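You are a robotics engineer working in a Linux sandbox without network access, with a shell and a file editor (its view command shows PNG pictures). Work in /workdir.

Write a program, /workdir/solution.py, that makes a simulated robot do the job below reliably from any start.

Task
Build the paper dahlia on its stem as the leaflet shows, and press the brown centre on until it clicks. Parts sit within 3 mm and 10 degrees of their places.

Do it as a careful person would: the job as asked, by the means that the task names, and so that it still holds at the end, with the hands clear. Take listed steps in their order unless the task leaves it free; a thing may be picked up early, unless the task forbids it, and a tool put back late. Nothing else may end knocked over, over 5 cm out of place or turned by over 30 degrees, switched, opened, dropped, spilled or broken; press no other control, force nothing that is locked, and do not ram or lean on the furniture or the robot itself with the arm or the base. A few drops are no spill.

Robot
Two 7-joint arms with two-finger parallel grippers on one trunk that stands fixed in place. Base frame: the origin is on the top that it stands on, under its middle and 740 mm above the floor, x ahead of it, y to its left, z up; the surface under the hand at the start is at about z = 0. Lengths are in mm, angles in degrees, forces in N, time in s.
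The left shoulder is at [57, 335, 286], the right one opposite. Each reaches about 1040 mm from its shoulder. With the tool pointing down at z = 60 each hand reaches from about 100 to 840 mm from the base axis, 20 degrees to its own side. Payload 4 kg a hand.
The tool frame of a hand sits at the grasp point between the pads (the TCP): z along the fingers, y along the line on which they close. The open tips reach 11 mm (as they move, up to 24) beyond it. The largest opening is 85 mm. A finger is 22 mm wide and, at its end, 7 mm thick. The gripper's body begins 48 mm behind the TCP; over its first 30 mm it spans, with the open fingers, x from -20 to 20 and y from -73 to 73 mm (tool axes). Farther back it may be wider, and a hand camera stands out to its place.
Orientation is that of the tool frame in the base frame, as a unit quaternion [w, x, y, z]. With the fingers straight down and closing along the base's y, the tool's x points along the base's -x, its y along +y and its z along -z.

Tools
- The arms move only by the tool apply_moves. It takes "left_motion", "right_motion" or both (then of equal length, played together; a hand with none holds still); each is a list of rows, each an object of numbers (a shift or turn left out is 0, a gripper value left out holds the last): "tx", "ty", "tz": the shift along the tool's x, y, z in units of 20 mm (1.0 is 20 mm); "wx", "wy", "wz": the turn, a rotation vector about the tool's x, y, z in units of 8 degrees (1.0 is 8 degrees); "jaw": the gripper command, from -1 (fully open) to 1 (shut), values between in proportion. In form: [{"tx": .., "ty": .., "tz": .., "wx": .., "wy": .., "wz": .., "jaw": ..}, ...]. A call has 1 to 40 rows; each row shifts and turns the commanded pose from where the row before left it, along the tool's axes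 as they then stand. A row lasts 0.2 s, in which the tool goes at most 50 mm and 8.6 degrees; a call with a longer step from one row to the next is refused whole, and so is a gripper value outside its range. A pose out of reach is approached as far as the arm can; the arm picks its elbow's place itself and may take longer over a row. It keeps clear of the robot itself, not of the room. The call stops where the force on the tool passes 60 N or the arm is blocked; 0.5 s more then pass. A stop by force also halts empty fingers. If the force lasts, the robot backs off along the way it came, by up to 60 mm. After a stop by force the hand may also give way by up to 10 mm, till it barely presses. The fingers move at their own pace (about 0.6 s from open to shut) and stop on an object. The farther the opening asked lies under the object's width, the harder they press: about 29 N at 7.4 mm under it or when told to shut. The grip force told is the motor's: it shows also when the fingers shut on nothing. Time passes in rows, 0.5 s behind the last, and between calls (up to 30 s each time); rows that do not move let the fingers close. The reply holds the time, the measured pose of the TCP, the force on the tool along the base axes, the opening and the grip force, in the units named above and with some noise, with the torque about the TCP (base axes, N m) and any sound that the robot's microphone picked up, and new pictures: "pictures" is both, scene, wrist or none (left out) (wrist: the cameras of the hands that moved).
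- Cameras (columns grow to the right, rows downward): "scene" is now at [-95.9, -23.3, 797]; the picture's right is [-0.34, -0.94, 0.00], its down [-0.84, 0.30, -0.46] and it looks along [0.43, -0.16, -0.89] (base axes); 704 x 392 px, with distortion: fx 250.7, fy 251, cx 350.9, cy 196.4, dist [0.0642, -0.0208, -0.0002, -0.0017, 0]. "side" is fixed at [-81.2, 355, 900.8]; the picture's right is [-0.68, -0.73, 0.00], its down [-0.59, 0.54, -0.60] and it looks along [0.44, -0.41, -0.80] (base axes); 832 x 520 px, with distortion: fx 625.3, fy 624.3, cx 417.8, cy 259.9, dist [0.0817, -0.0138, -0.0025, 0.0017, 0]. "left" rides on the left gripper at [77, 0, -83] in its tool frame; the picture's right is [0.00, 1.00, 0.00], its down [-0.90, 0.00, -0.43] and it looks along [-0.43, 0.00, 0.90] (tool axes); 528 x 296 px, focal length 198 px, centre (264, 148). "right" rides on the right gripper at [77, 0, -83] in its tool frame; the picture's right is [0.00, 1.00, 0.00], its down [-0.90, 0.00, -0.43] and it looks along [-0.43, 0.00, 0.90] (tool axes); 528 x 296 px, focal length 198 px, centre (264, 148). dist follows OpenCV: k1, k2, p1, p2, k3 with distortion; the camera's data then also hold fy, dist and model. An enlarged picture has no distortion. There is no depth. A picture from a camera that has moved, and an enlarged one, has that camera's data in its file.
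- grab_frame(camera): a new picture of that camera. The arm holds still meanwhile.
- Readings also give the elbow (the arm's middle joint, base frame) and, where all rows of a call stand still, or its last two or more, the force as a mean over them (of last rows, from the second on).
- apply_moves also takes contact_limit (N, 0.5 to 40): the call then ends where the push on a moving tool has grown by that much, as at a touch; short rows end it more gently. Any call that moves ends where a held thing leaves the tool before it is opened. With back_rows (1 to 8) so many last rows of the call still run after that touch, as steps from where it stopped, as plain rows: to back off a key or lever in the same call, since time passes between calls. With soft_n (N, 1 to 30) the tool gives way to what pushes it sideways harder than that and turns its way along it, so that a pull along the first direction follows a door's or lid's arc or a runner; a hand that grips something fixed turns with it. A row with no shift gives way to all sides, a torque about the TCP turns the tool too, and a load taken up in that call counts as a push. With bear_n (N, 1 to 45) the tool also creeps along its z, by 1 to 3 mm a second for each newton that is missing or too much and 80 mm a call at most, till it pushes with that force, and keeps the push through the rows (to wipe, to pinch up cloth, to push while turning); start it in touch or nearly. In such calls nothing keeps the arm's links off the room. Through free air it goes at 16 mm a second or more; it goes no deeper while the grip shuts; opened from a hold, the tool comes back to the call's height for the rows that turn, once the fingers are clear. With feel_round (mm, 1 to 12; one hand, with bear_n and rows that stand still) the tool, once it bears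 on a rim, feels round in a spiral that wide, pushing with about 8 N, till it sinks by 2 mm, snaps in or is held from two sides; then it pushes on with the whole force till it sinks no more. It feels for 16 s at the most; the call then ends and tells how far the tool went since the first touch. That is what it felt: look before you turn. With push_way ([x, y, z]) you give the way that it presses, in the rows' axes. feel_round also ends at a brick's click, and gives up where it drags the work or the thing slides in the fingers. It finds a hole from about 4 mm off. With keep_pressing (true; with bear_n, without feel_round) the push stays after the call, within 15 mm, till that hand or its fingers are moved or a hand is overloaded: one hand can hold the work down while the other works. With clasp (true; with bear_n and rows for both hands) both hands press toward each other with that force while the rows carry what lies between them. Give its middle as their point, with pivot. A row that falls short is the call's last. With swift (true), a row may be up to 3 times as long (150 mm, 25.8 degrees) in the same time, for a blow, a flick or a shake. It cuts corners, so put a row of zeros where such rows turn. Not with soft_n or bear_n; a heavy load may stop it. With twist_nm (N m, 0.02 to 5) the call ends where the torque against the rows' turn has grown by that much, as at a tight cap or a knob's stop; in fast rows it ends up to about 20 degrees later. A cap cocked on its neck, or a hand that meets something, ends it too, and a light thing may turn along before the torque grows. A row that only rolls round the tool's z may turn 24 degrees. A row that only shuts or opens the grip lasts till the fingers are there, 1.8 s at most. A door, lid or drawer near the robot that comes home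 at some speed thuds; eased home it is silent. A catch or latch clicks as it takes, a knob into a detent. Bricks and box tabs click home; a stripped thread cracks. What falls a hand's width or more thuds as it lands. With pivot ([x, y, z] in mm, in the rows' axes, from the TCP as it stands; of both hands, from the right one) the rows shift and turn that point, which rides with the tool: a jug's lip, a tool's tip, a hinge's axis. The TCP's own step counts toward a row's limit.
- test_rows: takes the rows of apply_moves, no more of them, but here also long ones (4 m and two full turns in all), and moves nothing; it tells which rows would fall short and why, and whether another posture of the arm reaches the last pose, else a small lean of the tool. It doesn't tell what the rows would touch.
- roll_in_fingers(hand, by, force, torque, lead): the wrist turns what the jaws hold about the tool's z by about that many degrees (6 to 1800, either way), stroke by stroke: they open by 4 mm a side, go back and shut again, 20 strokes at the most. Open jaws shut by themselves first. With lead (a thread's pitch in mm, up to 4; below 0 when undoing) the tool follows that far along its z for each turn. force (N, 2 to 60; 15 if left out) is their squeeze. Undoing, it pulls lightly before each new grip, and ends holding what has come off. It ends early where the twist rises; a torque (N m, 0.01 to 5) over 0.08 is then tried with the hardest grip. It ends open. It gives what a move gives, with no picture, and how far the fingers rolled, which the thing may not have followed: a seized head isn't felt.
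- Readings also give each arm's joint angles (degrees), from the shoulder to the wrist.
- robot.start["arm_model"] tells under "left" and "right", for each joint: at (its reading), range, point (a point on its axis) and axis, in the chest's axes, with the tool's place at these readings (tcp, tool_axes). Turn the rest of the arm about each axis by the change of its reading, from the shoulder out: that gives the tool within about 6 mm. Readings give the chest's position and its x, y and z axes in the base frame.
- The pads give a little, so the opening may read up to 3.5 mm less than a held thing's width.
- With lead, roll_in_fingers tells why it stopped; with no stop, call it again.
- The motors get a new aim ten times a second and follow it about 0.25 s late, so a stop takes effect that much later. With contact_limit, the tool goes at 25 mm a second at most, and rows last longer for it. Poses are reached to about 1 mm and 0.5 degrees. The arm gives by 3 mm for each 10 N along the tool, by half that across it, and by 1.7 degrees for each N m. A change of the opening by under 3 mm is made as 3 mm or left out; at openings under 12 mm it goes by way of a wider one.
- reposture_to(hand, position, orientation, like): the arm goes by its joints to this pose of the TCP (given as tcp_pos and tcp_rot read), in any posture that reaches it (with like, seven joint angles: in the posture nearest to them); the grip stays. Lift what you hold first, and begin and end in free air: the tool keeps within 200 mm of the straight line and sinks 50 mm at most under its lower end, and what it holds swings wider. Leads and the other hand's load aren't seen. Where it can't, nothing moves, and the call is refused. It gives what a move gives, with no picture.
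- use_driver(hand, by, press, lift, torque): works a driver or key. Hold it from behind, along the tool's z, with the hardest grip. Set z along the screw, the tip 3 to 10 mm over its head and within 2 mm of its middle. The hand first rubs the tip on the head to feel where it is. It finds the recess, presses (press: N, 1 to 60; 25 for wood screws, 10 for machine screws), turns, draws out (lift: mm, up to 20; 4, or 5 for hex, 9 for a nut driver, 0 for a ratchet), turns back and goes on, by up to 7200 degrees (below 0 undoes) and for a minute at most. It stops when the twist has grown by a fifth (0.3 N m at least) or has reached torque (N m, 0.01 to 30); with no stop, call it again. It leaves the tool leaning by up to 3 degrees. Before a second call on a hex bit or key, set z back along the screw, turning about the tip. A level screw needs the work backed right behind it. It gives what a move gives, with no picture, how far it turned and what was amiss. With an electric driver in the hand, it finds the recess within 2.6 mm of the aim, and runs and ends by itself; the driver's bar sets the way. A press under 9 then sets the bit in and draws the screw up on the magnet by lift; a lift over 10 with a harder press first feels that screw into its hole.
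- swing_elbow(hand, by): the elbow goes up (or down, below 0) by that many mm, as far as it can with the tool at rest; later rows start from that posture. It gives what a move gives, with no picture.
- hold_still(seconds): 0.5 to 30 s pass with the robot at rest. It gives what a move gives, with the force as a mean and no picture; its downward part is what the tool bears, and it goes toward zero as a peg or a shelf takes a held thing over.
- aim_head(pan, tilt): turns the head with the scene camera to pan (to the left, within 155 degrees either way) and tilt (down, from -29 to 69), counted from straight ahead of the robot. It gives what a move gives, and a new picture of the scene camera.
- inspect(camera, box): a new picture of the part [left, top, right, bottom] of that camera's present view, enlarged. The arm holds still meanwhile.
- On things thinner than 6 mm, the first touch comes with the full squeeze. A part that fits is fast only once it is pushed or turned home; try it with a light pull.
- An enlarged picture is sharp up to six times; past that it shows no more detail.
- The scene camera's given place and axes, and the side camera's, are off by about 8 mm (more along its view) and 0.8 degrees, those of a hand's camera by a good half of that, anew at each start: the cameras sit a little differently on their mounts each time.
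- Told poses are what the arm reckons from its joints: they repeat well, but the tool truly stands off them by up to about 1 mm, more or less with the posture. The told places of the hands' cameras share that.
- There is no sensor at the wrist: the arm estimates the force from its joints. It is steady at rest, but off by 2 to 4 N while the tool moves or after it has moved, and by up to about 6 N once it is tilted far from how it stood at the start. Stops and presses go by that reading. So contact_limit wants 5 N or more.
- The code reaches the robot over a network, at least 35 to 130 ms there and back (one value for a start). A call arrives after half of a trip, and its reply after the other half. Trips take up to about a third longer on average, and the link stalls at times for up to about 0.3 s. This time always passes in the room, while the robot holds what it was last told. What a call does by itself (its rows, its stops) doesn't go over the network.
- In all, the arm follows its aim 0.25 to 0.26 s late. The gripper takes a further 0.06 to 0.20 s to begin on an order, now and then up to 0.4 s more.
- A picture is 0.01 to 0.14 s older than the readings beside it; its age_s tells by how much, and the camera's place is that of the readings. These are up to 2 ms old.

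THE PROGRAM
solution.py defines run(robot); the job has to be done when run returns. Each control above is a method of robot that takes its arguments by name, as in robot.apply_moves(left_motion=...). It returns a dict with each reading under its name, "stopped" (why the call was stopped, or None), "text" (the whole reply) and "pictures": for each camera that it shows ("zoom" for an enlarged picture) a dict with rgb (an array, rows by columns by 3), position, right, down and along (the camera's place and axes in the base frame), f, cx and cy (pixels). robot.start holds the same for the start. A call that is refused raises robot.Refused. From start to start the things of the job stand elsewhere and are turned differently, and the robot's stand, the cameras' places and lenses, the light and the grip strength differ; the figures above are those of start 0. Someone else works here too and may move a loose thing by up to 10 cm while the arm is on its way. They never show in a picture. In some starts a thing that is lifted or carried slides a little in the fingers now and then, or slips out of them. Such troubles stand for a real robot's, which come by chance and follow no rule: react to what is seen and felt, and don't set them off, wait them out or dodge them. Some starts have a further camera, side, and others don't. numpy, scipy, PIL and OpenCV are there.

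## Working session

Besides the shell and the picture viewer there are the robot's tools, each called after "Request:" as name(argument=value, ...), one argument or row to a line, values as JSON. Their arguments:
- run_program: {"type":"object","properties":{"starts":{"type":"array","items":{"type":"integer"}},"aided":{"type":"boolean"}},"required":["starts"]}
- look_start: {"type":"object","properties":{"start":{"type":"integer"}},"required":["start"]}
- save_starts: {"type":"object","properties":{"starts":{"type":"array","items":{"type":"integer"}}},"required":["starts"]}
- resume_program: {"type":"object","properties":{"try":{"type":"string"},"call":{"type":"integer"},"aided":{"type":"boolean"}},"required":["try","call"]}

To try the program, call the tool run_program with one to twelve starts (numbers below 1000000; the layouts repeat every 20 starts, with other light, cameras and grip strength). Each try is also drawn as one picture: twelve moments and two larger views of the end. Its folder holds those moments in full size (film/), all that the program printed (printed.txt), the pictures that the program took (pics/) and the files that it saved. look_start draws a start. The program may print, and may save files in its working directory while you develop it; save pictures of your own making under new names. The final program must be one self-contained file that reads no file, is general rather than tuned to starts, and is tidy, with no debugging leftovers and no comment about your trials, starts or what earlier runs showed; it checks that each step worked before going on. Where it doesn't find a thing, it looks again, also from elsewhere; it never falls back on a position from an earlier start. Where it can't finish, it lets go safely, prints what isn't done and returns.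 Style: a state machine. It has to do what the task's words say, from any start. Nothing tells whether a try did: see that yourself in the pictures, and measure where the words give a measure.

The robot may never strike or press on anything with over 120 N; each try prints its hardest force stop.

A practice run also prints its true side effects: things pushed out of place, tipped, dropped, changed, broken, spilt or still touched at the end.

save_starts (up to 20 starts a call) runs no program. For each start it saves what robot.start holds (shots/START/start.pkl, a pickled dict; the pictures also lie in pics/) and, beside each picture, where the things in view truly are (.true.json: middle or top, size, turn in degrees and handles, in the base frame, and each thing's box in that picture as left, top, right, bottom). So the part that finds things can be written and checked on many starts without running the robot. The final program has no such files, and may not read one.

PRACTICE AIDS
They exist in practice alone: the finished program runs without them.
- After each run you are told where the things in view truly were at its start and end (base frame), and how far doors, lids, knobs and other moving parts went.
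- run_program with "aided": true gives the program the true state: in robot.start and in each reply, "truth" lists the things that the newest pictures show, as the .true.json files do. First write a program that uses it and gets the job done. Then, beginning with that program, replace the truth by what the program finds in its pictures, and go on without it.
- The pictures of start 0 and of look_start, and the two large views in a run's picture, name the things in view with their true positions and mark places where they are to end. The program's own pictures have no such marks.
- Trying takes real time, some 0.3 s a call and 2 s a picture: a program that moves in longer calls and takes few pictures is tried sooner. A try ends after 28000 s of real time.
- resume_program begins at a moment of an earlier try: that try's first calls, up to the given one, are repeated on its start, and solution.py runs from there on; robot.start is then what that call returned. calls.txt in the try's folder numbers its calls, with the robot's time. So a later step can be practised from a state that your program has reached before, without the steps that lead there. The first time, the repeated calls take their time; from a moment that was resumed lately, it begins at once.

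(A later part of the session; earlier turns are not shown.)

```bash
cd /workdir && cat src/c_room.py src/d_arm.py
```

```text
# ---------------------------------------------------------------------------------------------
# The table
# ---------------------------------------------------------------------------------------------

class Setback(Exception):
    """A step has not worked."""


class TopView:
    """A view redrawn as a map of the table."""

    PITCH = 2.0
    GRID = np.stack(np.meshgrid(np.arange(40, 700, PITCH), np.arange(-640, 640, PITCH), MAT_TOP,
                                indexing='ij'), -1)[:, :, 0]

    def __init__(self, view):
        pixels = view.project(self.GRID)
        self.shown = view.shows(pixels)
        self.hsv = cv2.cvtColor(sample(view.image, pixels) / 255, cv2.COLOR_RGB2HSV)
        self.whiteness = self.hsv[..., 2] * (1 - self.hsv[..., 1])

    def patches(self, mask, gap, speck):
        """The points of each patch, largest first, with gaps closed and specks removed."""
        def disc(size):
            return cv2.getStructuringElement(cv2.MORPH_ELLIPSE, (int(size / self.PITCH) | 1,) * 2)

        mask = cv2.morphologyEx((mask & self.shown).astype(np.uint8), cv2.MORPH_CLOSE, disc(gap))
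        count, labels = cv2.connectedComponents(cv2.morphologyEx(mask, cv2.MORPH_OPEN, disc(speck)))
        return sorted((self.GRID[labels == k] for k in range(1, count)), key=len, reverse=True)

    def whiteness_near(self, point):
        return np.percentile(self.whiteness[norm(self.GRID - point) < 55], 85)

    def sightings(self, part):
        """The places where this part may lie, the likeliest first."""
        def oddness(patch):
            return abs(np.log(len(patch) * self.PITCH ** 2 / (2.8 * part.radius ** 2)))

        patches = self.patches(coloured(self.hsv, part.colour), gap=0.4 * part.radius, speck=10)
        return [patch.mean(0) + part.middle for patch in sorted(patches, key=oddness) if oddness(patch) < 1.6]


class Room:
    """Where the mat, the stand, the leaflet and the parts are."""

    ROBOT_POSTS = (((57, 335), 50, 0, 335), ((57, -335), 50, 0, 335), ((0, 0), 60, 0, 800))

    def __init__(self, view):
        top = TopView(view)
        self.mat, self.mat_reach = self.find_mat(top)
        self.stand = self.find_stand(top, view)
        self.leaflet, self.leaflet_reach = self.find_leaflet(top)
        self.built, self.loose = [], {}

    @staticmethod
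    def find_mat(top):
        patches = top.patches(coloured(top.hsv, MAT_GREEN), gap=20, speck=30)
        if not patches:
            raise Setback('the mat is not in sight')
        middle, sides, angle = cv2.minAreaRect(patches[0][:, :2].astype(np.float32))
        to_the_right = wrap(angle + 90 * (sides[1] > sides[0]) + 90, 180) - 90
        return Pose([*middle, MAT_TOP]).spun(to_the_right), np.sort(sides)[::-1] / 2

    def find_stand(self, top, view):
        """The stand is the green thing over a pale foot. It stands square on the mat."""
        greens = [patch.mean(0) for patch in top.patches(coloured(top.hsv, LEAF_GREEN), 30, 10)]
        greens = [point for point in greens if self.mat_margin(point) > 0]
        leaves = max(greens, key=top.whiteness_near, default=None)
        if leaves is None or top.whiteness_near(leaves) < 1.3 * np.median(top.whiteness):
            raise Setback('the stand is not in sight')
        ray = leaves - view.camera.at
        under = leaves + ray * [1, 1, 0] * LEAVES[:, 2].mean() / ray[2]
        return scan_edges(view, stand_edges, Pose(under, self.mat.axes), 30, 2)

    def find_leaflet(self, top):
        """The pose of the middle of the leaflet's lower edge, and half its width."""
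        level = (top.whiteness_near(self.stand.at) + np.median(top.whiteness)) / 2
        paper = (top.whiteness > level) & (top.hsv[..., 1] < 0.3) & (top.GRID[..., 0] > self.stand.at[0] + 100)
        patches = top.patches(paper, gap=30, speck=20)
        if not patches:
            raise Setback('the leaflet is not in sight')
        sheet = patches[0]
        sides = sheet[sheet[:, 0] < sheet[:, 0].min() + 40, 1]
        lanes = np.unique(sides)[10:-10]
        fronts = np.array([sheet[sheet[:, 1] == lane, 0].min() for lane in lanes])
        half = len(lanes) // 2
        slope = np.median((fronts[-half:] - fronts[:half]) / (lanes[-half:] - lanes[:half]))
        middle = [np.median(fronts - slope * (lanes - lanes.mean())), lanes.mean(), 0]
        return Pose(middle).spun(-np.degrees(np.arctan(slope))), np.ptp(sides) / 2

    def move_stand_to(self, place):
        """Corrects the map by the stand's place as the hand cameras have measured it."""
        shift = place - self.stand.at
        self.stand, self.mat, self.leaflet = (pose.shifted(shift) for pose in (self.stand, self.mat, self.leaflet))

    def mat_margin(self, point):
        return (self.mat_reach - np.abs(self.mat.inverse()(point)[:2])).min()

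    def seat(self, part):
        return self.stand.shifted(UP * (COLLAR_TOP + HUB_HEIGHT * LEAFLET_ORDER.index(part)))

    def flower_radius(self):
        return max([norm(LEAVES[:, :2]).max()] + [part.radius for part in self.built])

    def leaflet_body(self):
        corners = product((-self.leaflet_reach - 10, self.leaflet_reach + 10), (0, LEAFLET_HEIGHT + 10))
        return self.leaflet([(LEAFLET_SLOPE * height, side, height) for side, height in corners])

    def flower_bodies(self):
        stem = solid(((COLLAR_RADIUS, 0), (COLLAR_RADIUS, COLLAR_TOP), (5, PIN_TOP)))
        parts = [self.seat(part)(1.08 * part.points) for part in self.built]
        return [self.stand(stem), self.stand(LEAVES)] + parts

    def clearance(self, centres, radii, flower=True):
        """The least gap between these balls and what stands on the table or belongs to the robot."""
        posts = list(self.ROBOT_POSTS)
        posts += [(point[:2], part.radius + 5, 0, MAT_TOP + part.height) for part, point in self.loose.items()]
        if flower:
            axis, floor = self.stand.at[:2], self.stand.at[2]
            posts += [(axis, 68, 0, floor + LEAVES[:, 2].max()), (axis, COLLAR_RADIUS, 0, floor + PIN_TOP)]
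            posts += [(axis, part.radius, self.seat(part).at[2], self.seat(part).at[2] + part.height)
                      for part in self.built]
        gaps = []
        for axis, radius, low, high in posts:
            aside = np.maximum(norm(centres[..., :2] - axis) - radius, 0)
            gaps.append(np.hypot(aside, centres[..., 2] - np.clip(centres[..., 2], low, high)))
        x, y, z = np.moveaxis(self.leaflet.inverse()(centres), -1, 0)
        outside = [(LEAFLET_SLOPE * z - x) / np.hypot(1, LEAFLET_SLOPE), np.abs(y) - self.leaflet_reach,
                   z - LEAFLET_HEIGHT]
        gaps.append(norm(np.maximum(np.stack(outside, -1), 0)))
        return (np.min(gaps, 0) - radii).min(-1)


# ---------------------------------------------------------------------------------------------
# The arms
#
# A hand's pose has its origin at the TCP, z towards the wrist and y along the closing line.
# ---------------------------------------------------------------------------------------------

WIDE_OPEN = 85.0
TRAVEL_HEIGHT = 230.0
WRIST = np.array([0, 0, 309.4])
WRIST_RANGE = (252.0, 724.0)
HAND_CAMERA = Pose((-77, 0, 83), turn(0, 154.5, 0) @ turn(0, 0, 90))
HAND_FOCAL, HAND_PICTURE = 198.0, np.array([528, 296])
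HAND_BALLS = np.array([(0, -40, 62, 26), (0, 40, 62, 26), (-82, -10, 92, 25), (-82, 10, 92, 25),
                       (-55, -25, 175, 30), (-55, 25, 175, 30), *product([0], [0], range(110, 340, 45), [48])])


def finger_length(opening):
    """How far the fingertips reach beyond the TCP."""
    return np.interp(opening, (19, 25, 40, 55, 70, 85), (24, 23.8, 22.6, 20, 16.2, 10.8))


def finger_bodies(opening):
    """Convex bodies around the fingers and their links."""
    tip, pad = -finger_length(opening), opening / 2
    finger = [(12, pad, tip - 1), (12, pad + 8.5, tip - 1), (9, pad + 15, tip + 5),
              (12, pad, tip + 44), (10, pad + 17, tip + 44)]
    links = [(19, pad, tip + 47), (10, pad + 38, tip + 43), (22, 5, 66), (16, 0.45 * pad + 60, 64)]
    return [np.vstack([np.multiply(body, (front, side, 1)) for front in (1, -1)])
            for body in (finger, links) for side in (1, -1)]


class Arm:
    """One arm. mount corrects its camera's pose, and bias is how far off it reckons the stem to be."""

    def __init__(self, robot, side):
        self.robot, self.side = robot, side
        self.sign = 1 if side == 'left' else -1
        self.shoulder = np.array([57, 335 * self.sign, 286])
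        self.rest = Pose((400, 500 * self.sign, 420)).spun(70 * self.sign)
        self.mount = np.zeros(6)
        self.bias = np.zeros(3)
        self.sounds = ''
        self.note(robot.start)
        self.asked_opening = self.opening

    def note(self, reply):
        w, *vector = reply[f'{self.side}_tcp_rot']
        angle = np.degrees(2 * np.arctan2(norm(vector), w))
        self.pose = Pose(reply[f'{self.side}_tcp_pos'], turn(*angle * unit(np.array(vector))) @ FINGERS_DOWN)
        self.opening = reply[f'{self.side}_width']
        self.grip_force = reply[f'{self.side}_grasp_force']
        self.last_joint = reply[f'{self.side}_joint angles'][-1]
        self.sounds += str(reply.get('heard', ''))

    def heading(self, pose):
        return bearing(pose(WRIST) - self.shoulder)

    def winding(self, pose):
        """How far the wrist is rolled from the end of its range: 0 to 360."""
        return self.sign * (pose.yaw - self.heading(pose)) % 360

    def wound(self, at, winding):
        """The upright hand at this place, with the wrist rolled that far."""
        return Pose(at).spun(self.heading(Pose(at)) + self.sign * winding)

    def slack(self, pose):
        """How far the wrist is from being too near the shoulder or too far from it."""
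        distance = norm(pose(WRIST) - self.shoulder)
        return min(distance - WRIST_RANGE[0], WRIST_RANGE[1] - distance)

    def rows(self, goals, step, angle):
        """Rows that lead through the goals and roll the wrist the way that its range allows."""
        here, rows = self.pose, []
        guess = self.heading(here) + self.sign * (180 - self.last_joint)
        yaw = guess + wrap(here.yaw - guess)
        for goal in goals:
            roll = wrap(goal.yaw - yaw)
            if abs(roll) > 30:
                roll = self.heading(goal) + self.sign * self.winding(goal) - yaw
            start, lean, shift = here.at, lean_to(here.axis), goal.at - here.at
            tip = lean_to(goal.axis) - lean
            count = int(max(norm(shift) / step, (abs(roll) + norm(tip)) / angle)) + 1
            for share in np.arange(1, count + 1) / count:
                there = Pose(start + share * shift, turn(*lean + share * tip)).spun(yaw + share * roll)
                change = here.inverse() @ there
                numbers = [*FINGERS_DOWN @ change.at / 20, *FINGERS_DOWN @ turn_vector(change.axes) / 8]
                rows.append(dict(zip(('tx', 'ty', 'tz', 'wx', 'wy', 'wz'), map(float, numbers))))
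                here = there
            yaw += roll
        return rows

    def play(self, rows, **limits):
        """Returns why the rows were stopped, or None."""
        for first in range(0, len(rows), 40):
            reply = self.robot.apply_moves(**{f'{self.side}_motion': rows[first:first + 40]}, **limits)
            self.note(reply)
            if reply['stopped']:
                return reply['stopped']
        return None

    def reaches(self, *goals):
        reply = self.robot.test_rows(**{f'{self.side}_motion': self.rows(goals, 150, 40)})
        return 'short' not in reply['text']

    def go(self, *goals, step=45):
        stopped = self.play(self.rows(goals, step, 8))
        if stopped:
            raise Setback(f'the {self.side} arm was stopped: {stopped}')
        error = self.pose.inverse() @ goals[-1]
        if norm(error.at) > 25 or norm(turn_vector(error.axes)) > 10:
            raise Setback(f'the {self.side} arm fell short')

    def travel(self, goal, step=45):
        """Goes to a goal at travel height or above, rising to that height first."""
        rise = [self.pose.raised_to(TRAVEL_HEIGHT)] if self.pose.at[2] < TRAVEL_HEIGHT - 10 else []
        self.go(*rise, goal, step=step)

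    def park(self):
        if norm(self.pose.at - self.rest.at) > 30:
            self.travel(self.rest)

    def settle(self, goal):
        """Creeps up on a nearby goal, against the friction of the joints."""
        for _ in range(6):
            error = goal.at - self.pose.at
            if norm(error) < 0.45 and norm(turn_vector(goal.axes @ self.pose.axes.T)) < 0.6:
                return
            self.go(goal.shifted(-0.25 * error * (norm(error) < 2)), step=10)

    def feel(self, shift, limit=6):
        """Shifts the hand gently and returns how much of the way a touch has left undone."""
        goal, way, left = self.pose.shifted(shift), unit(shift), np.inf
        for _ in range(4):
            stopped = self.play(self.rows([goal], 2, 2), contact_limit=limit)
            before, left = left, (goal.at - self.pose.at) @ way
            if not stopped or left < 2.5 or before - left < 1:
                break
            self.go(self.pose.shifted(-3 * way))
        return left

    def set_opening(self, opening):
        if max(abs(opening - self.opening), abs(opening - self.asked_opening)) > 3:
            self.asked_opening = opening
            self.play([{'jaw': float(1 - 2 * opening / WIDE_OPEN)}])

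    def close(self, grip):
        """Narrows the opening try by try until the pads just touch, so that they do not strike."""
        for opening in grip.width - 0.6 * np.arange(1, 10):
            self.set_opening(opening + 4)
            self.set_opening(opening)
            if self.grip_force > 0.6 or self.opening > opening + 0.9:
                break
        self.set_opening(opening - grip.squeeze)

    def holds(self, part):
        return self.asked_opening + 1.2 < self.opening < part.grip.width + 3

    def look(self, point=None, radius=None, hidden=()):
        """A view from the hand's camera, enlarged around the point if there is one."""
        self.note(self.robot.hold_still(seconds=0.5))
        if point is None:
            picture = self.robot.grab_frame(camera=self.side)['pictures'][self.side]
        else:
            x, y, depth = (self.pose @ HAND_CAMERA).inverse()(point)
            middle = np.clip(HAND_PICTURE / 2 + HAND_FOCAL * np.array([x, y]) / depth, 0, HAND_PICTURE)
            half = max(HAND_FOCAL * radius / depth, 25)
            box = np.clip([middle - half, middle + half], 0, HAND_PICTURE).round().astype(int)
            picture = self.robot.inspect(camera=self.side, box=box.ravel().tolist())['pictures']['zoom']
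        fingers = [self.pose(body) for body in finger_bodies(self.opening)]
        return View(picture, self.mount, [*hidden, *fingers])
```

```bash
cd /workdir && cat src/e_job.py
```

```text
# ---------------------------------------------------------------------------------------------
# The job
# ---------------------------------------------------------------------------------------------

class State(Enum):
    SURVEY = auto()
    CALIBRATE = auto()
    FIND = auto()
    EXAMINE = auto()
    GRASP = auto()
    LIFT = auto()
    SET_DOWN = auto()
    ALIGN = auto()
    THREAD = auto()
    SEAT = auto()
    VERIFY = auto()
    REGRIP = auto()
    TAKE_OFF = auto()
    PRESS = auto()
    RECOVER = auto()
    DONE = auto()
    GIVEN_UP = auto()


MOST_SETBACKS = 16
MOST_TAKE_OFFS = 6
GOOD_SHARE, SURE_SHARE = 0.62, 0.8
MOST_SKEW = 14.0
MOST_LEAN = 58.0
MOST_MISTURN, MOST_DRIFT = 4.0, 7.5
WORKING_WINDING = 100.0
BACK_OFF = 45.0
HUB_SKEWS = range(-20, 21, 4)
OUTSIDE_SKEWS = (*HUB_SKEWS, *range(-45, -20, 5), *range(25, 90, 5), *range(90, 181, 15))
RESTING_COSTS = {0: 0, 10: 4, 20: 10, 28: 20, 90: 100, 70: 110, 105: 110, 122: 120}
PRESSES = (25, 32, 40)
CALIBRATION_SHOTS = ((85, (0, 0, 40)), (45, (50, 0, 60)), (85, (0, 60, 60)), (85, (0, -60, 60)),
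                     (130, (0, 0, 40)), (175, (50, 0, 100)), (225, (0, 0, 40)))
SEARCH_SHOTS = ((260, 420, 150), (300, 150, 240), (380, 170, 120), (200, 60, 60))


def grasp_of(part, spin, skew):
    """The hand's pose in the part's frame: spun about its axis and skewed about the closing line.

    Skewed fingers take a hub near their lower corner, which would else meet the petals too soon.
    """
    grip = part.grip
    pinch = Pose(UP * grip.pinch if skew <= 90 else part.middle)
    aside = np.clip(-0.5 * skew, -5.5, 5.5) if grip.on_hub else 0
    hand = Pose(axes=turn(0, 0, spin) @ turn(0, skew, 0))
    return pinch @ hand @ Pose((aside, 0, finger_length(grip.width) - grip.bite))


def way_down(hand, direction):
    """From travel height to the hand's pose, the last stretch against this direction."""
    before = hand.shifted(BACK_OFF * direction)
    return before.raised_to(max(TRAVEL_HEIGHT, before.at[2])), before, hand


class Builder:
    """The state machine. Each state is a method that returns the next state.

    found is the pose in which the present part was last seen lying, held its pose in the hand.
    """

    def __init__(self, robot):
        self.robot = robot
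        self.arms = [Arm(robot, 'left'), Arm(robot, 'right')]
        self.room = None
        self.calibrated = False
        self.scene_shift = np.zeros(3)
        self.todo = list(LEAFLET_ORDER)
        self.setbacks = 0
        self.misses = 0
        self.take_offs = 0
        self.leads = iter(())
        self.chosen = []
        self.shunned = []
        self.found = None
        self.held = None

    @property
    def part(self):
        return self.todo[0]

    def run(self):
        state = State.SURVEY
        while state not in (State.DONE, State.GIVEN_UP):
            try:
                state = getattr(self, state.name.lower())()
            except (Setback, self.robot.Refused) as setback:
                print(f'{self.part.name}, {state.name.lower()}: {setback}')
                self.setbacks += 1
                self.shunned += self.chosen[-1:]
                state = State.RECOVER
            if self.setbacks > MOST_SETBACKS:
                state = State.GIVEN_UP
        self.withdraw()
        if state is State.DONE:
            print('The dahlia is built and its centre has clicked on.')
        else:
            print('Not done: ' + ', '.join(part.name for part in self.todo))

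    # States ------------------------------------------------------------------------------------

    def survey(self):
        self.room = Room(self.look_from_head())
        return State.CALIBRATE

    def calibrate(self):
        """Each hand looks at the stem from several sides, to learn its place and its camera's mount."""
        rough, places = self.room.stand, []
        for arm in self.arms:
            self.use(arm)
            arm.mount = np.zeros(6)
            arm.travel(arm.wound(rough(UP * (PIN_TOP + 150)), 85))
            views = [arm.look(rough(UP * 95), 110)]
            rough = scan_edges(views[0], stand_edges, rough, 36, 2)
            for winding, shift in CALIBRATION_SHOTS:
                arm.go(arm.wound(rough(UP * PIN_TOP), winding) @ Pose(shift))
                views.append(arm.look(rough(UP * (PIN_TOP - 25)), 35))
            arm.mount, rough, share = calibrate(views, rough)
            if share < 0.45:
                raise Setback('the views of the stem do not agree')
            places.append(rough.at)
        if norm(places[0] - places[1]) > 6:
            raise Setback('the hands do not agree on the place of the stem')
        middle = np.mean(places, 0)
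        for arm, place in zip(self.arms, places):
            arm.bias = place - middle
        self.scene_shift = middle - self.room.stand.at
        self.room.move_stand_to(middle)
        self.calibrated = True
        return State.FIND

    def find(self):
        top = TopView(self.look_from_head(self.fixtures()))
        others = {part: top.sightings(part) for part in self.todo[1:]}
        self.room.loose = {part: places[0] for part, places in others.items() if places}
        self.leads = self.search(top)
        return State.EXAMINE

    def examine(self):
        """Measures the part from two sides at the next place where it may be."""
        lead = next(self.leads, None)
        if lead is None:
            raise Setback('it is nowhere in sight')
        hands = self.choose(self.viewpoints(lead))
        if not hands:
            return State.EXAMINE
        hidden = self.fixtures() if lead[2] < COLLAR_TOP else self.lookalikes()
        self.arm.set_opening(WIDE_OPEN)
        views = []
        for hand in hands:
            self.arm.travel(hand)
            views.append(self.arm.look(lead, self.part.radius + 25, hidden))
        self.found, share = locate(self.part, views, lead)
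        if share < GOOD_SHARE:
            return State.EXAMINE
        return State.VERIFY if self.on_stem(self.found) else State.GRASP

    def grasp(self):
        """Hovers over the part, sees it once more, and feels its way down onto it."""
        way = self.choose(self.grasp_options())
        if not way:
            raise Setback('no hand can get at it')
        arm, part, grasp = self.arm, self.part, self.found.inverse() @ way[-1]
        arm.set_opening(part.grip.opened)
        arm.go(*way[:-1])

        view = arm.look(self.found(part.middle), part.radius + 12)
        guesses = [self.found.shifted([x, y, 0]) for x, y in product((-3, 0, 3), repeat=2)]
        pose, share = match(part, [view], guesses)
        if share < GOOD_SHARE:
            raise Setback('it has moved')

        hand = self.spun_like(pose, self.found) @ grasp
        arm.settle(hand.shifted(BACK_OFF * hand.axis))
        if arm.feel(hand.shifted(8 * hand.axis).at - arm.pose.at) > 3:
            raise Setback('something is in the way of the fingers')
        self.close_on(pose, hand)
        return State.LIFT

    def lift(self):
        arm = self.arm
        way = [arm.pose.shifted(UP * 55)]
        outward = (self.found.at - self.room.stand.at) * [1, 1, 0]
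        overhang = self.room.flower_radius() + self.part.radius + 12 - norm(outward)
        if overhang > 0 and self.found.at[2] < COLLAR_TOP:
            way = [arm.pose.shifted(UP * 20), arm.pose.shifted(UP * 30 + overhang * unit(outward))]
        arm.go(*way, step=12)
        arm.go(arm.pose.raised_to(max(TRAVEL_HEIGHT, arm.pose.at[2])), step=30)
        self.measure_held()
        return State.ALIGN if self.well_held(MOST_SKEW) else State.SET_DOWN

    def set_down(self):
        """Puts a badly held part on a free spot of the mat, from where it can be taken straight."""
        self.setbacks += 1
        way = self.choose(self.set_down_options())
        if not way:
            raise Setback('there is no place to put it down')
        self.arm.go(*way[:-1], step=25)
        self.arm.feel(way[-1].at - UP - self.arm.pose.at, limit=5)
        self.room.loose[self.part] = (self.arm.pose @ self.held).at
        self.let_go()
        return State.FIND

    def align(self):
        """Brings the hole over the pin's tip, with the petals pointing as the leaflet shows."""
        arm = self.arm
        dodge = turn(0, 0, 120 * self.misses) @ [1.5 * (self.misses > 1), 0, 0]
        over = self.room.stand(UP * (PIN_TOP + 10)) + arm.bias + dodge
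        hand = self.hand_for(over, arm.wound(over, WORKING_WINDING))
        arm.travel(hand.raised_to(max(TRAVEL_HEIGHT, hand.at[2] + 20)), step=30)
        for _ in range(6):
            arm.settle(self.hand_for(over, arm.pose))
            pose = self.measure_held()
            if not self.well_held(MOST_SKEW + 6):
                return State.SET_DOWN
            if norm((pose.at - over)[:2]) < 0.7 and pose.tilt < 2 and abs(self.misturn(pose)) < 2:
                return State.THREAD
        raise Setback('it does not come to rest over the pin')

    def thread(self):
        arm, seat = self.arm, self.room.seat(self.part)
        left = arm.feel(UP * (seat.at[2] + 4 - (arm.pose @ self.held).at[2]), limit=8)
        self.check_held()
        if left > 4:
            self.misses += 1
            raise Setback('it does not slide down the pin')
        return State.SEAT

    def seat(self):
        """Turns the part true just above its seat, lowers it and lets go."""
        arm, seat = self.arm, self.room.seat(self.part)
        for _ in range(3):
            self.found = self.measure_held()
            if abs(self.misturn(self.found)) < 1.5:
                break
            arm.go(arm.pose.turned(-UP * self.misturn(self.found), self.found.at), step=2)
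        arm.feel(UP * (seat.at[2] - 0.5 - self.found.at[2]))
        self.let_go()
        return State.VERIFY

    def verify(self):
        """Sees from above that the part sits at its height and points the right way."""
        arm, part, seat = self.arm, self.part, self.room.seat(self.part)
        arm.travel(arm.wound(seat.at + UP * 150, WORKING_WINDING))
        arm.set_opening(WIDE_OPEN)
        view = arm.look(seat(part.middle), part.radius + 15)
        guesses = [seat.shifted(arm.bias).spun(spin) for spin in np.arange(0, part.period, 6)]
        self.found, share = match(part, [view], [self.found, *guesses])
        if share < GOOD_SHARE or not self.on_stem(self.found):
            raise Setback('it is not on the stem')
        too_high = self.found.at[2] > seat.at[2] + (2.5 if part.is_ring else 5)
        if too_high or abs(self.misturn(self.found)) > MOST_MISTURN:
            return State.REGRIP
        if self.take_offs < MOST_TAKE_OFFS and not self.heard_click() and self.drifted_rings():
            return State.TAKE_OFF
        if part is CENTRE and not self.heard_click():
            return State.PRESS
        self.room.built.append(self.todo.pop(0))
        self.setbacks, self.misses, self.shunned = 0, 0, []
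        return State.FIND if self.todo else State.DONE

    def regrip(self):
        """Takes hold again of a part that sits too high on the stem or is turned wrongly."""
        self.setbacks += 1
        self.grip_on_stem()
        return State.THREAD

    def take_off(self):
        """Puts the topmost part back on the mat, to get at a ring under it."""
        self.take_offs += 1
        self.grip_on_stem()
        self.arm.go(self.arm.pose.raised_to(TRAVEL_HEIGHT), step=4)
        self.measure_held()
        self.set_down()
        self.todo.insert(0, self.room.built.pop())
        self.found = self.room.seat(self.part)
        return State.VERIFY

    def press(self):
        """Presses on the top of the centre with the shut fingertips until it clicks."""
        arm = self.arm
        arm.set_opening(0)
        arm.settle(Pose(self.found(UP * (CENTRE.height + finger_length(0) + 8)), arm.pose.axes))
        arm.feel(-11 * UP)
        for force in PRESSES:
            if not self.heard_click():
                arm.play([{'tz': 0.0}] * 6, bear_n=force)
        arm.go(arm.pose.shifted(UP * BACK_OFF), step=10)
        if not self.heard_click():
            raise Setback('it has not clicked')
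        return State.VERIFY

    def recover(self):
        """Gets the hand clear and picks the job up where it stands."""
        arm = self.arm
        if self.held is not None and arm.holds(self.part):
            arm.go(arm.pose.raised_to(max(TRAVEL_HEIGHT, arm.pose.at[2])), step=8)
            return State.ALIGN if self.setbacks % 4 else State.SET_DOWN
        if self.held is not None:
            self.let_go()
        elif arm.pose.at[2] < TRAVEL_HEIGHT - 10:
            arm.go(arm.pose.shifted(BACK_OFF * arm.pose.axis), step=10)
        return State.FIND if self.calibrated else State.SURVEY

    def withdraw(self):
        """Gets clear, puts down what is still held, and parks both arms."""
        steps = [self.recover] if self.todo else []
        if self.held is not None and self.arm.holds(self.part):
            steps.append(self.set_down)
        for step in steps + [arm.park for arm in self.arms]:
            try:
                step()
            except (Setback, self.robot.Refused) as setback:
                print(f'While withdrawing: {setback}')

    # Looking -----------------------------------------------------------------------------------

    def look_from_head(self, hidden=()):
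        for arm in self.arms:
            arm.park()
        pan = (0, 12, -12)[self.setbacks % 3]
        whole = View(self.robot.aim_head(pan=pan, tilt=60)['pictures']['scene'])
        middle, half = whole.project(np.array([330, 0, 0])), whole.focal * [0.85, 0.45]
        box = np.clip([middle - half, middle + half], 0, whole.size).round().astype(int)
        picture = self.robot.inspect(camera='scene', box=box.ravel().tolist())['pictures']['zoom']
        return View(picture, np.append(self.scene_shift @ whole.camera.axes, np.zeros(3)), hidden)

    def fixtures(self):
        """The bodies that no loose part on the table can be seen through."""
        return [self.room.leaflet_body(), *self.room.flower_bodies()]

    def lookalikes(self):
        """The bodies that share a colour with the part."""
        leaves = [self.room.stand(LEAVES)] if self.part is CALYX else []
        return [self.room.leaflet_body(), *leaves]

    def search(self, top):
        """Yields places to examine: those seen from the head, the flower, those seen from the hands."""
        yield from top.sightings(self.part)[:3]
        yield self.room.seat(self.part)(UP * 20)
        for arm, (x, y, winding) in product(self.arms, SEARCH_SHOTS):
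            self.use(arm).travel(arm.wound((x, y * arm.sign, 320), winding))
            arm.set_opening(WIDE_OPEN)
            yield from TopView(arm.look(hidden=self.fixtures())).sightings(self.part)[:2]

    def measure_held(self):
        """Sees how the part sits in the fingers, and returns its pose."""
        arm = self.arm
        pose, share = self.match_held(self.held)
        if share < GOOD_SHARE:
            pose, _ = locate(self.part, [arm.look()], arm.pose.at)
            pose, share = self.match_held(arm.pose.inverse() @ pose)
        if share < GOOD_SHARE or norm(pose.at - arm.pose.at) > 60:
            raise Setback('it is not in the fingers as it should be')
        self.held = arm.pose.inverse() @ pose
        return pose

    def match_held(self, held):
        """Matches the part near this pose in the hand, allowing for a slide between the pads."""
        def guesses(slides, skews, spins):
            pinch = held(UP * part.grip.pinch)
            return [arm.pose @ held.turned([0, skew, 0], pinch).shifted([slide, 0, 0]).spun(spin)
                    for slide, skew, spin in product(slides, skews, spins if part.is_ring else [0])]

        arm, part = self.arm, self.part
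        view = arm.look((arm.pose @ held)(part.middle), part.radius + 15)
        view.focal[0] *= 1 - part.grip.give
        self.check_held()
        fit = match(part, [view], guesses([0], (0, -6, 6), (0, -7, 7)))
        if fit[1] > SURE_SHARE:
            return fit
        wider = guesses((-4, 4), (0, -10, 10, -22, 22), np.arange(0, part.period, 10))
        return max(fit, match(part, [view], wider), key=lambda fit: fit[1])

    def drifted_rings(self):
        """The rings under the present part that have been turned out of true. The calyx is hidden."""
        view = self.arm.look(self.room.seat(LARGE).at, LARGEST.radius + 10)
        part, pose, drifted = self.part, self.found, []
        for ring in self.room.built[:0:-1]:
            view.hide(part, pose)
            seat, give = self.room.seat(ring).shifted(self.arm.bias), (1.5, 1.5, 2, 2, 2, 4)
            true = match(ring, [view], [seat], give)
            best = match(ring, [view], [seat.spun(spin) for spin in np.arange(6, ring.period, 6)], give)
            part, (pose, share) = ring, best if best[1] > true[1] + 0.1 else true
            if share > GOOD_SHARE and abs(wrap(pose.yaw - seat.yaw, ring.period)) > MOST_DRIFT:
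                drifted.append(ring)
        return drifted

    def on_stem(self, pose):
        x, y, z = self.room.stand.inverse()(pose.at)
        return np.hypot(x, y) < 5 and COLLAR_TOP - 5 < z < PIN_TOP and pose.tilt < 15

    def misturn(self, pose):
        return wrap(pose.yaw - self.room.stand.yaw, self.part.period)

    def spun_like(self, pose, other):
        """The same pose of the part, spun about its axis to be as near to the other as can be."""
        spin = (pose.inverse() @ other).yaw
        return pose.spun(spin - wrap(spin, self.part.period))

    def heard_click(self):
        return any(word in arm.sounds for arm in self.arms for word in ('click', 'snap'))

    # Handling ----------------------------------------------------------------------------------

    def use(self, arm):
        if arm is not self.arm:
            self.arm.park()
            self.arm = arm
        return arm

    def grip_on_stem(self):
        arm, part = self.arm, self.part
        upright = Pose(self.found.at).spun(self.found.yaw)
        hand = self.spun_like(upright, arm.pose) @ grasp_of(part, 0, 0)
        arm.set_opening(part.grip.width + 5)
        arm.settle(hand.raised_to(self.room.stand.at[2] + PIN_TOP + BACK_OFF + 15))
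        if arm.feel(hand.shifted(8 * UP).at - arm.pose.at) > 3:
            raise Setback('something is in the way of the fingers')
        self.close_on(self.found, hand)

    def close_on(self, pose, hand):
        """Feels the last few mm down to the hand's pose, and grips the part that lies at pose."""
        arm, grip = self.arm, self.part.grip
        arm.settle(hand.shifted(8 * hand.axis))
        if arm.feel(-8 * hand.axis, limit=5) > grip.bite + min(self.setbacks / 4, 1):
            raise Setback('the fingers do not get deep enough')
        arm.close(grip)
        if not arm.holds(self.part):
            arm.set_opening(grip.width + 4)
            raise Setback('the fingers have not closed on it')
        self.held = arm.pose.inverse() @ pose

    def check_held(self):
        if not self.arm.holds(self.part):
            raise Setback('it has left the fingers')

    def well_held(self, most_skew):
        grip = self.part.grip
        bite = self.held(UP * grip.pinch)[2] + finger_length(grip.width)
        return self.held.tilt < most_skew and bite < grip.bite + 11

    def let_go(self):
        arm = self.arm
        arm.set_opening(self.part.grip.width + 4)
        self.held = None
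        arm.go(arm.pose.shifted(BACK_OFF * arm.pose.axis), step=8)

    def hand_for(self, place, like):
        """The hand's pose, as near in turn to like as can be, that holds the part true at a place."""
        return self.spun_like(Pose(place, self.room.stand.axes), like @ self.held) @ self.held.inverse()

    # Planning: each option is a cost, an arm and a way of hand poses ---------------------------

    def viewpoints(self, lead):
        """Pairs of poses over a place, for a hand that can also get down there and sees past the flower."""
        above = [*lead[:2], max(TRAVEL_HEIGHT, lead[2] + 110)]
        for arm, winding in product(self.arms, range(50, 240, 20)):
            hands = [arm.wound(above, winding + more) for more in (0, 80)]
            cameras = np.array([hand(HAND_CAMERA.at) for hand in hands])
            outlook = min(norm((cameras - self.room.stand.at)[:, :2]).min(), 220)
            cramped = np.clip(25 - arm.slack(Pose(lead + UP * 20)), 0, 30)
            yield 0.1 * (cramped - outlook), arm, hands

    def grasp_options(self):
        """Straight grasps are best. The stamens are taken with two long ones on each pad."""
        part, pose = self.part, self.found
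        level_pinch = bearing(np.cross(UP, pose.axis) @ pose.axes) - 90 if pose.tilt > 3 else 0
        spins = np.arange(0, 360, part.period) if part is STAMENS else level_pinch + np.arange(0, 360, 15)
        floor = pose(part.points)[:, 2].min()
        fingers = np.vstack(finger_bodies(part.grip.width)[:2])
        for spin, skew in product(spins, HUB_SKEWS if part.grip.on_hub else OUTSIDE_SKEWS):
            hand = pose @ grasp_of(part, spin, skew)
            if hand(fingers)[:, 2].min() > floor - 2:
                for arm in self.arms:
                    yield abs(skew) + 10 * (abs(skew) > MOST_SKEW), arm, way_down(hand, hand.axis)

    def set_down_options(self):
        """Best so that the part comes to rest upright, else on its side, else however it hangs."""
        part, room, held = self.part, self.room, self.held
        skew = wrap(np.degrees(np.arctan2(-held.axis[0], held.axis[2])) - 90) + 90
        leans = {skew - np.copysign(tilt, skew): cost for tilt, cost in RESTING_COSTS.items()}
        leans = {0: 200, **{lean: cost for lean, cost in leans.items() if abs(lean) < MOST_LEAN}}
        fingers = np.vstack(finger_bodies(part.grip.width)[:2])
        for x, y in product(range(-300, 301, 50), range(-100, 101, 50)):
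            spot = room.mat((x, y, 0))
            gap = room.clearance(np.array([spot + UP * 20, spot + UP * 110]), part.radius)
            if gap < 15 or room.mat_margin(spot) < 30 or norm(spot - room.stand.at) < 150:
                continue
            cost = 0.02 * norm((spot - self.arm.pose.at)[:2]) + 0.1 * max(60 - gap, 0)
            cost += 0.3 * max(30 - max(arm.slack(Pose(spot + UP * 30)) for arm in self.arms), 0)
            for lean, spin in product(leans, range(0, 360, 20)):
                hand = Pose(axes=turn(0, 0, spin) @ turn(0, lean, 0))
                points = (hand @ held)(part.points)
                under = [*points[:, :2].mean(0), min(points[:, 2].min(), hand(fingers)[:, 2].min())]
                yield cost + leans[lean], self.arm, way_down(hand.shifted(spot - under), UP)

    def awkwardness(self, arm, way):
        """What it costs that a way runs close to things or to the limits of the arm."""
        slack, winding = min(arm.slack(hand) for hand in way), arm.winding(way[-1])
        if slack < 0 or not 40 < winding < 320 or way[-1].tilt > MOST_LEAN:
            return np.inf
        balls = np.array([hand(HAND_BALLS[:, :3]) for hand in way])
        centres = np.vstack([np.linspace(*ends, 5) for ends in zip(balls, balls[1:])])
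        gap = min(self.room.clearance(centres, HAND_BALLS[:, 3]).min(),
                  (centres[..., 2] - HAND_BALLS[:, 3]).min() - MAT_TOP)
        if gap < 4:
            return np.inf
        errors = [way[-1].inverse() @ hand for hand in self.shunned]
        failures = sum(norm(error.at) < 30 and norm(turn_vector(error.axes)) < 20 for error in errors)
        return (6 * failures + 0.25 * max(30 - gap, 0) + 0.1 * max(25 - slack, 0) + 0.01 * abs(winding - 150)
                + 0.004 * norm(way[-1].at - arm.shoulder))

    def choose(self, options):
        """Takes the arm of the cheapest way that is clear and in reach, and returns that way."""
        queue = [(cost, index, False, arm, way) for index, (cost, arm, way) in enumerate(options)]
        heapq.heapify(queue)
        refused = []
        while queue and queue[0][0] < np.inf and len(refused) < 40:
            cost, index, rated, arm, way = heapq.heappop(queue)
            wrist = way[-1](WRIST)
            if not rated:
                heapq.heappush(queue, (cost + self.awkwardness(arm, way), index, True, arm, way))
            elif not any(arm is other and norm(wrist - place) < 12 for other, place in refused):
                if self.use(arm).reaches(*way, *way[-2::-1]):
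                    self.chosen = way
                    return way
                refused.append((arm, wrist))
        return None


def run(robot):
    Builder(robot).run()
```

```bash
cd /workdir && cat src/dev.py; cat exp/p.py exp/drop.py; ls; ls runs | tail -30
```

```text
# ======== development only ========
import time as _time, pickle as _pickle
np.set_printoptions(precision=1, suppress=True, linewidth=200)
_T = {'truth': {}, 't': 0, 'n': 0, 'calls': 0, 'state': '', 'b': None}
_log = open('log.txt', 'w'); _print = print
def print(*a):
    _print(*a, file=_log, flush=True)
    s = ' '.join(map(str, a))
    if s[0] not in ' [': _print(s[:160])
_NAMES = {CENTRE.name: 'flower centre'}
class _Spy:
    def __init__(s, r): s._r = r; s.start = r.start; s.Refused = r.Refused
    def __getattr__(s, n):
        f = getattr(s._r, n)
        def g(**k):
            o = f(**k); _T['calls'] += 1
            for t in o.get('truth') or []: _T['truth'][t['name']] = t
            _T['t'] = o.get('time', _T['t'])
            if n == 'test_rows' and 'short' in o['text']: print('     test_rows:', o['text'][:230])
            if o.get('stopped') or o.get('heard') or 'short' in o['text'] and n != 'test_rows':
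                h = 'left' if 'left_motion' in k else 'right' if 'right_motion' in k else _T['b'].arm.side
                why = (o.get('stopped') or '').replace('the force on the tool changed by as much as was asked', 'touch').split(';')[0]
                print('     #%d t=%s %s stopped=%s heard=%s' % (_T['calls'], _T['t'], n, why[:150], o.get('heard')), o.get(h + '_tcp_pos'), o.get(h + '_ft_force'), 'w', o.get(h + '_width'), [l[:200] for l in o['text'].split('\n') if 'short' in l])
            return o
        return g
def _tr(part):
    t = _T['truth'].get(_NAMES.get(part.name, part.name))
    return '' if not t else ' TRUE c%s yaw %s tilt %s z%s' % (t['centre'], t['yaw'], t['tilt'], t['foot_top_z'])
def _ps(p): return 'at%s lean%s yaw %.1f' % (p.at, lean_to(p.axis)[:2], p.yaw)
_vinit = View.__init__
def _vi(self, picture, mount=np.zeros(6), hidden=()):
    _vinit(self, picture, mount, hidden); self.args = ({k: v for k, v in picture.items() if k != 'rgb'}, mount, hidden); self.rgb = np.asarray(picture['rgb'], np.uint8)
View.__init__ = _vi
def _save(views, part, pose, extra):
    ims = []
    for view in views:
        im = (255 * (view.image / 255) ** .65).astype(np.uint8)[:, :, ::-1].copy()
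        cv2.drawContours(im, cv2.findContours((view.usable < .5).astype(np.uint8), cv2.RETR_LIST, cv2.CHAIN_APPROX_NONE)[0], -1, (255, 0, 0), 1)
        for p in view.project(pose(part_edges(part)(view, pose)[0])): cv2.circle(im, tuple(int(x) for x in np.round(np.clip(p, -1e4, 1e4) * 4)), 3, (255, 255, 0), -1, shift=2)
        ims.append(im)
    _T['n'] += 1; name = 'd%03d_%s_%s' % (_T['n'], _T['state'], part.name.split()[0])
    cv2.imwrite(name + '.jpg', np.vstack(ims), [cv2.IMWRITE_JPEG_QUALITY, 90])
    _pickle.dump(dict(views=[(cv2.imencode('.png', v.rgb)[1], *v.args) for v in views], part=part.name, pose=(pose.at, pose.axes), hand=(_T['b'].arm.pose.at, _T['b'].arm.pose.axes),
                      truth=_T['truth'].get(_NAMES.get(part.name, part.name)), **extra), open(name + '.pkl', 'wb'))
_match = match
def match(part, views, guesses, *a):
    p, s = _match(part, views, guesses, *a); _save(views, part, p, dict(guess=(guesses[0].at, guesses[0].axes), share=s)); b = _T['b']
    print('   d%03d %.2f' % (_T['n'], s), _ps(p), '| rel ' + _ps(b.arm.pose.inverse() @ p) + ' w %s' % b.arm.opening if b.held is not None else '', _tr(part))
    return p, s
_cal = calibrate
def calibrate(views, rough):
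    m, s, sh = _cal(views, rough); print('   mount', np.round(m, 2).tolist(), 'stand', np.round(s.at, 2).tolist(), 'from', rough.at, 'share %.2f' % sh); return m, s, sh
_choose = Builder.choose
def _ch(self, options):
    t0 = _time.process_time(); way = _choose(self, options); arm = self.arm
    if way: print('   choose', arm.side, _ps(way[-1]), 'wind %.0f slack %.0f' % (arm.winding(way[-1]), arm.slack(way[-1])), 'skew %.0f' % (self.found.inverse() @ way[-1]).tilt if _T['state'] == 'grasp' else '', '%.1fs' % (_time.process_time() - t0))
    else: print('   choose: none')
    return way
Builder.choose = _ch
_feel = Arm.feel
def _fe(self, shift, limit=6):
    left = _feel(self, shift, limit); print('   feel', shift, 'left %.1f' % left, self.pose.at); return left
Arm.feel = _fe
def _wrap_state(name):
    f = getattr(Builder, name)
    def g(self):
        _T['state'] = name; _T['b'] = self; print('[%s] %s #%d t=%s %s' % (name, self.part.name, _T['calls'], _T['t'], self.arm.side)); r = f(self)
        if name == 'survey': print('   mat', _ps(self.room.mat), self.room.mat_reach, 'stand', self.room.stand.at, 'leaflet', _ps(self.room.leaflet), self.room.leaflet_reach)
        return r
    setattr(Builder, name, g)
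for _s in State:
    if hasattr(Builder, _s.name.lower()): _wrap_state(_s.name.lower())
def run(robot):
    Builder(_Spy(robot)).run()
SEED, PDROP, LO, HI = 1, 0.6, 0.15, 1.05

import random as _rnd
_D = {'plan': None, 'done': {}, 'rng': None}
_play = Arm.play
def _dplay(self, rows, **limits):
    b = _T['b']
    if _D['rng'] is None: _D['rng'] = _rnd.Random(float(self.robot.start['left_tcp_pos'][0]) + SEED)
    rng = _D['rng']
    if b and b.held is not None and _T['state'] == 'align' and len(rows) > 4 and not limits and b.part.name not in _D['done'] and self.holds(b.part):
        _D['done'][b.part.name] = 1
        if rng.random() < PDROP:
            k = max(1, int(len(rows) * rng.uniform(LO, HI)))
            _play(self, rows[:k]); w = self.asked_opening
            _play(self, [{'jaw': float(1 - 2 * (b.part.grip.width + 4) / 85)}]); self.robot.hold_still(seconds=0.5)
            _play(self, [{'jaw': float(1 - 2 * w / 85)}])
            print('DROP %s at %s from stem' % (b.part.name, self.pose.at - b.room.stand.at))
            return 'dropped'
    return _play(self, rows, **limits)
Arm.play = _dplay
a.txt
b.txt
build.sh
cal.py
chk.py
col.py
ctrl_calyx.npy
ctrl_large.npy
ctrl_largest.npy
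ctrl_medium.npy
ctrl_small.npy
ctrl_stamen.npy
exp
hub.py
lib0.py
lib1.py
main.py
mkset.py
mont.py
pics
q.py
q2.py
q3.py
raw.py
rel.py
runs
set1.pkl
shape.py
shape2.py
shape3.py
shape4.py
shape5.py
shape_calyx.npy
shape_large.npy
shape_largest.npy
shape_medium.npy
shape_small.npy
shape_stamen.npy
shots
solution.py
src
src_v1
src_v2
src_v3
start0
t_cap.py
t_dim.py
t_edge.py
t_exam.py
t_held.py
t_loc.py
t_mask.py
t_reg.py
t_room.py
t_skew.py
tab.py
vis.py
015_start31
016_start31
017_start31
017_start37
017_start38
017_start43
017_start44
017_start45
017_start48
017_start59
018_start31
018_start51
018_start59
018_start61
018_start62
018_start69
018_start70
018_start72
018_start73
018_start74
018_start75
018_start76
019_start80
019_start81
019_start82
019_start83
019_start85
019_start86
019_start87
019_start90
```

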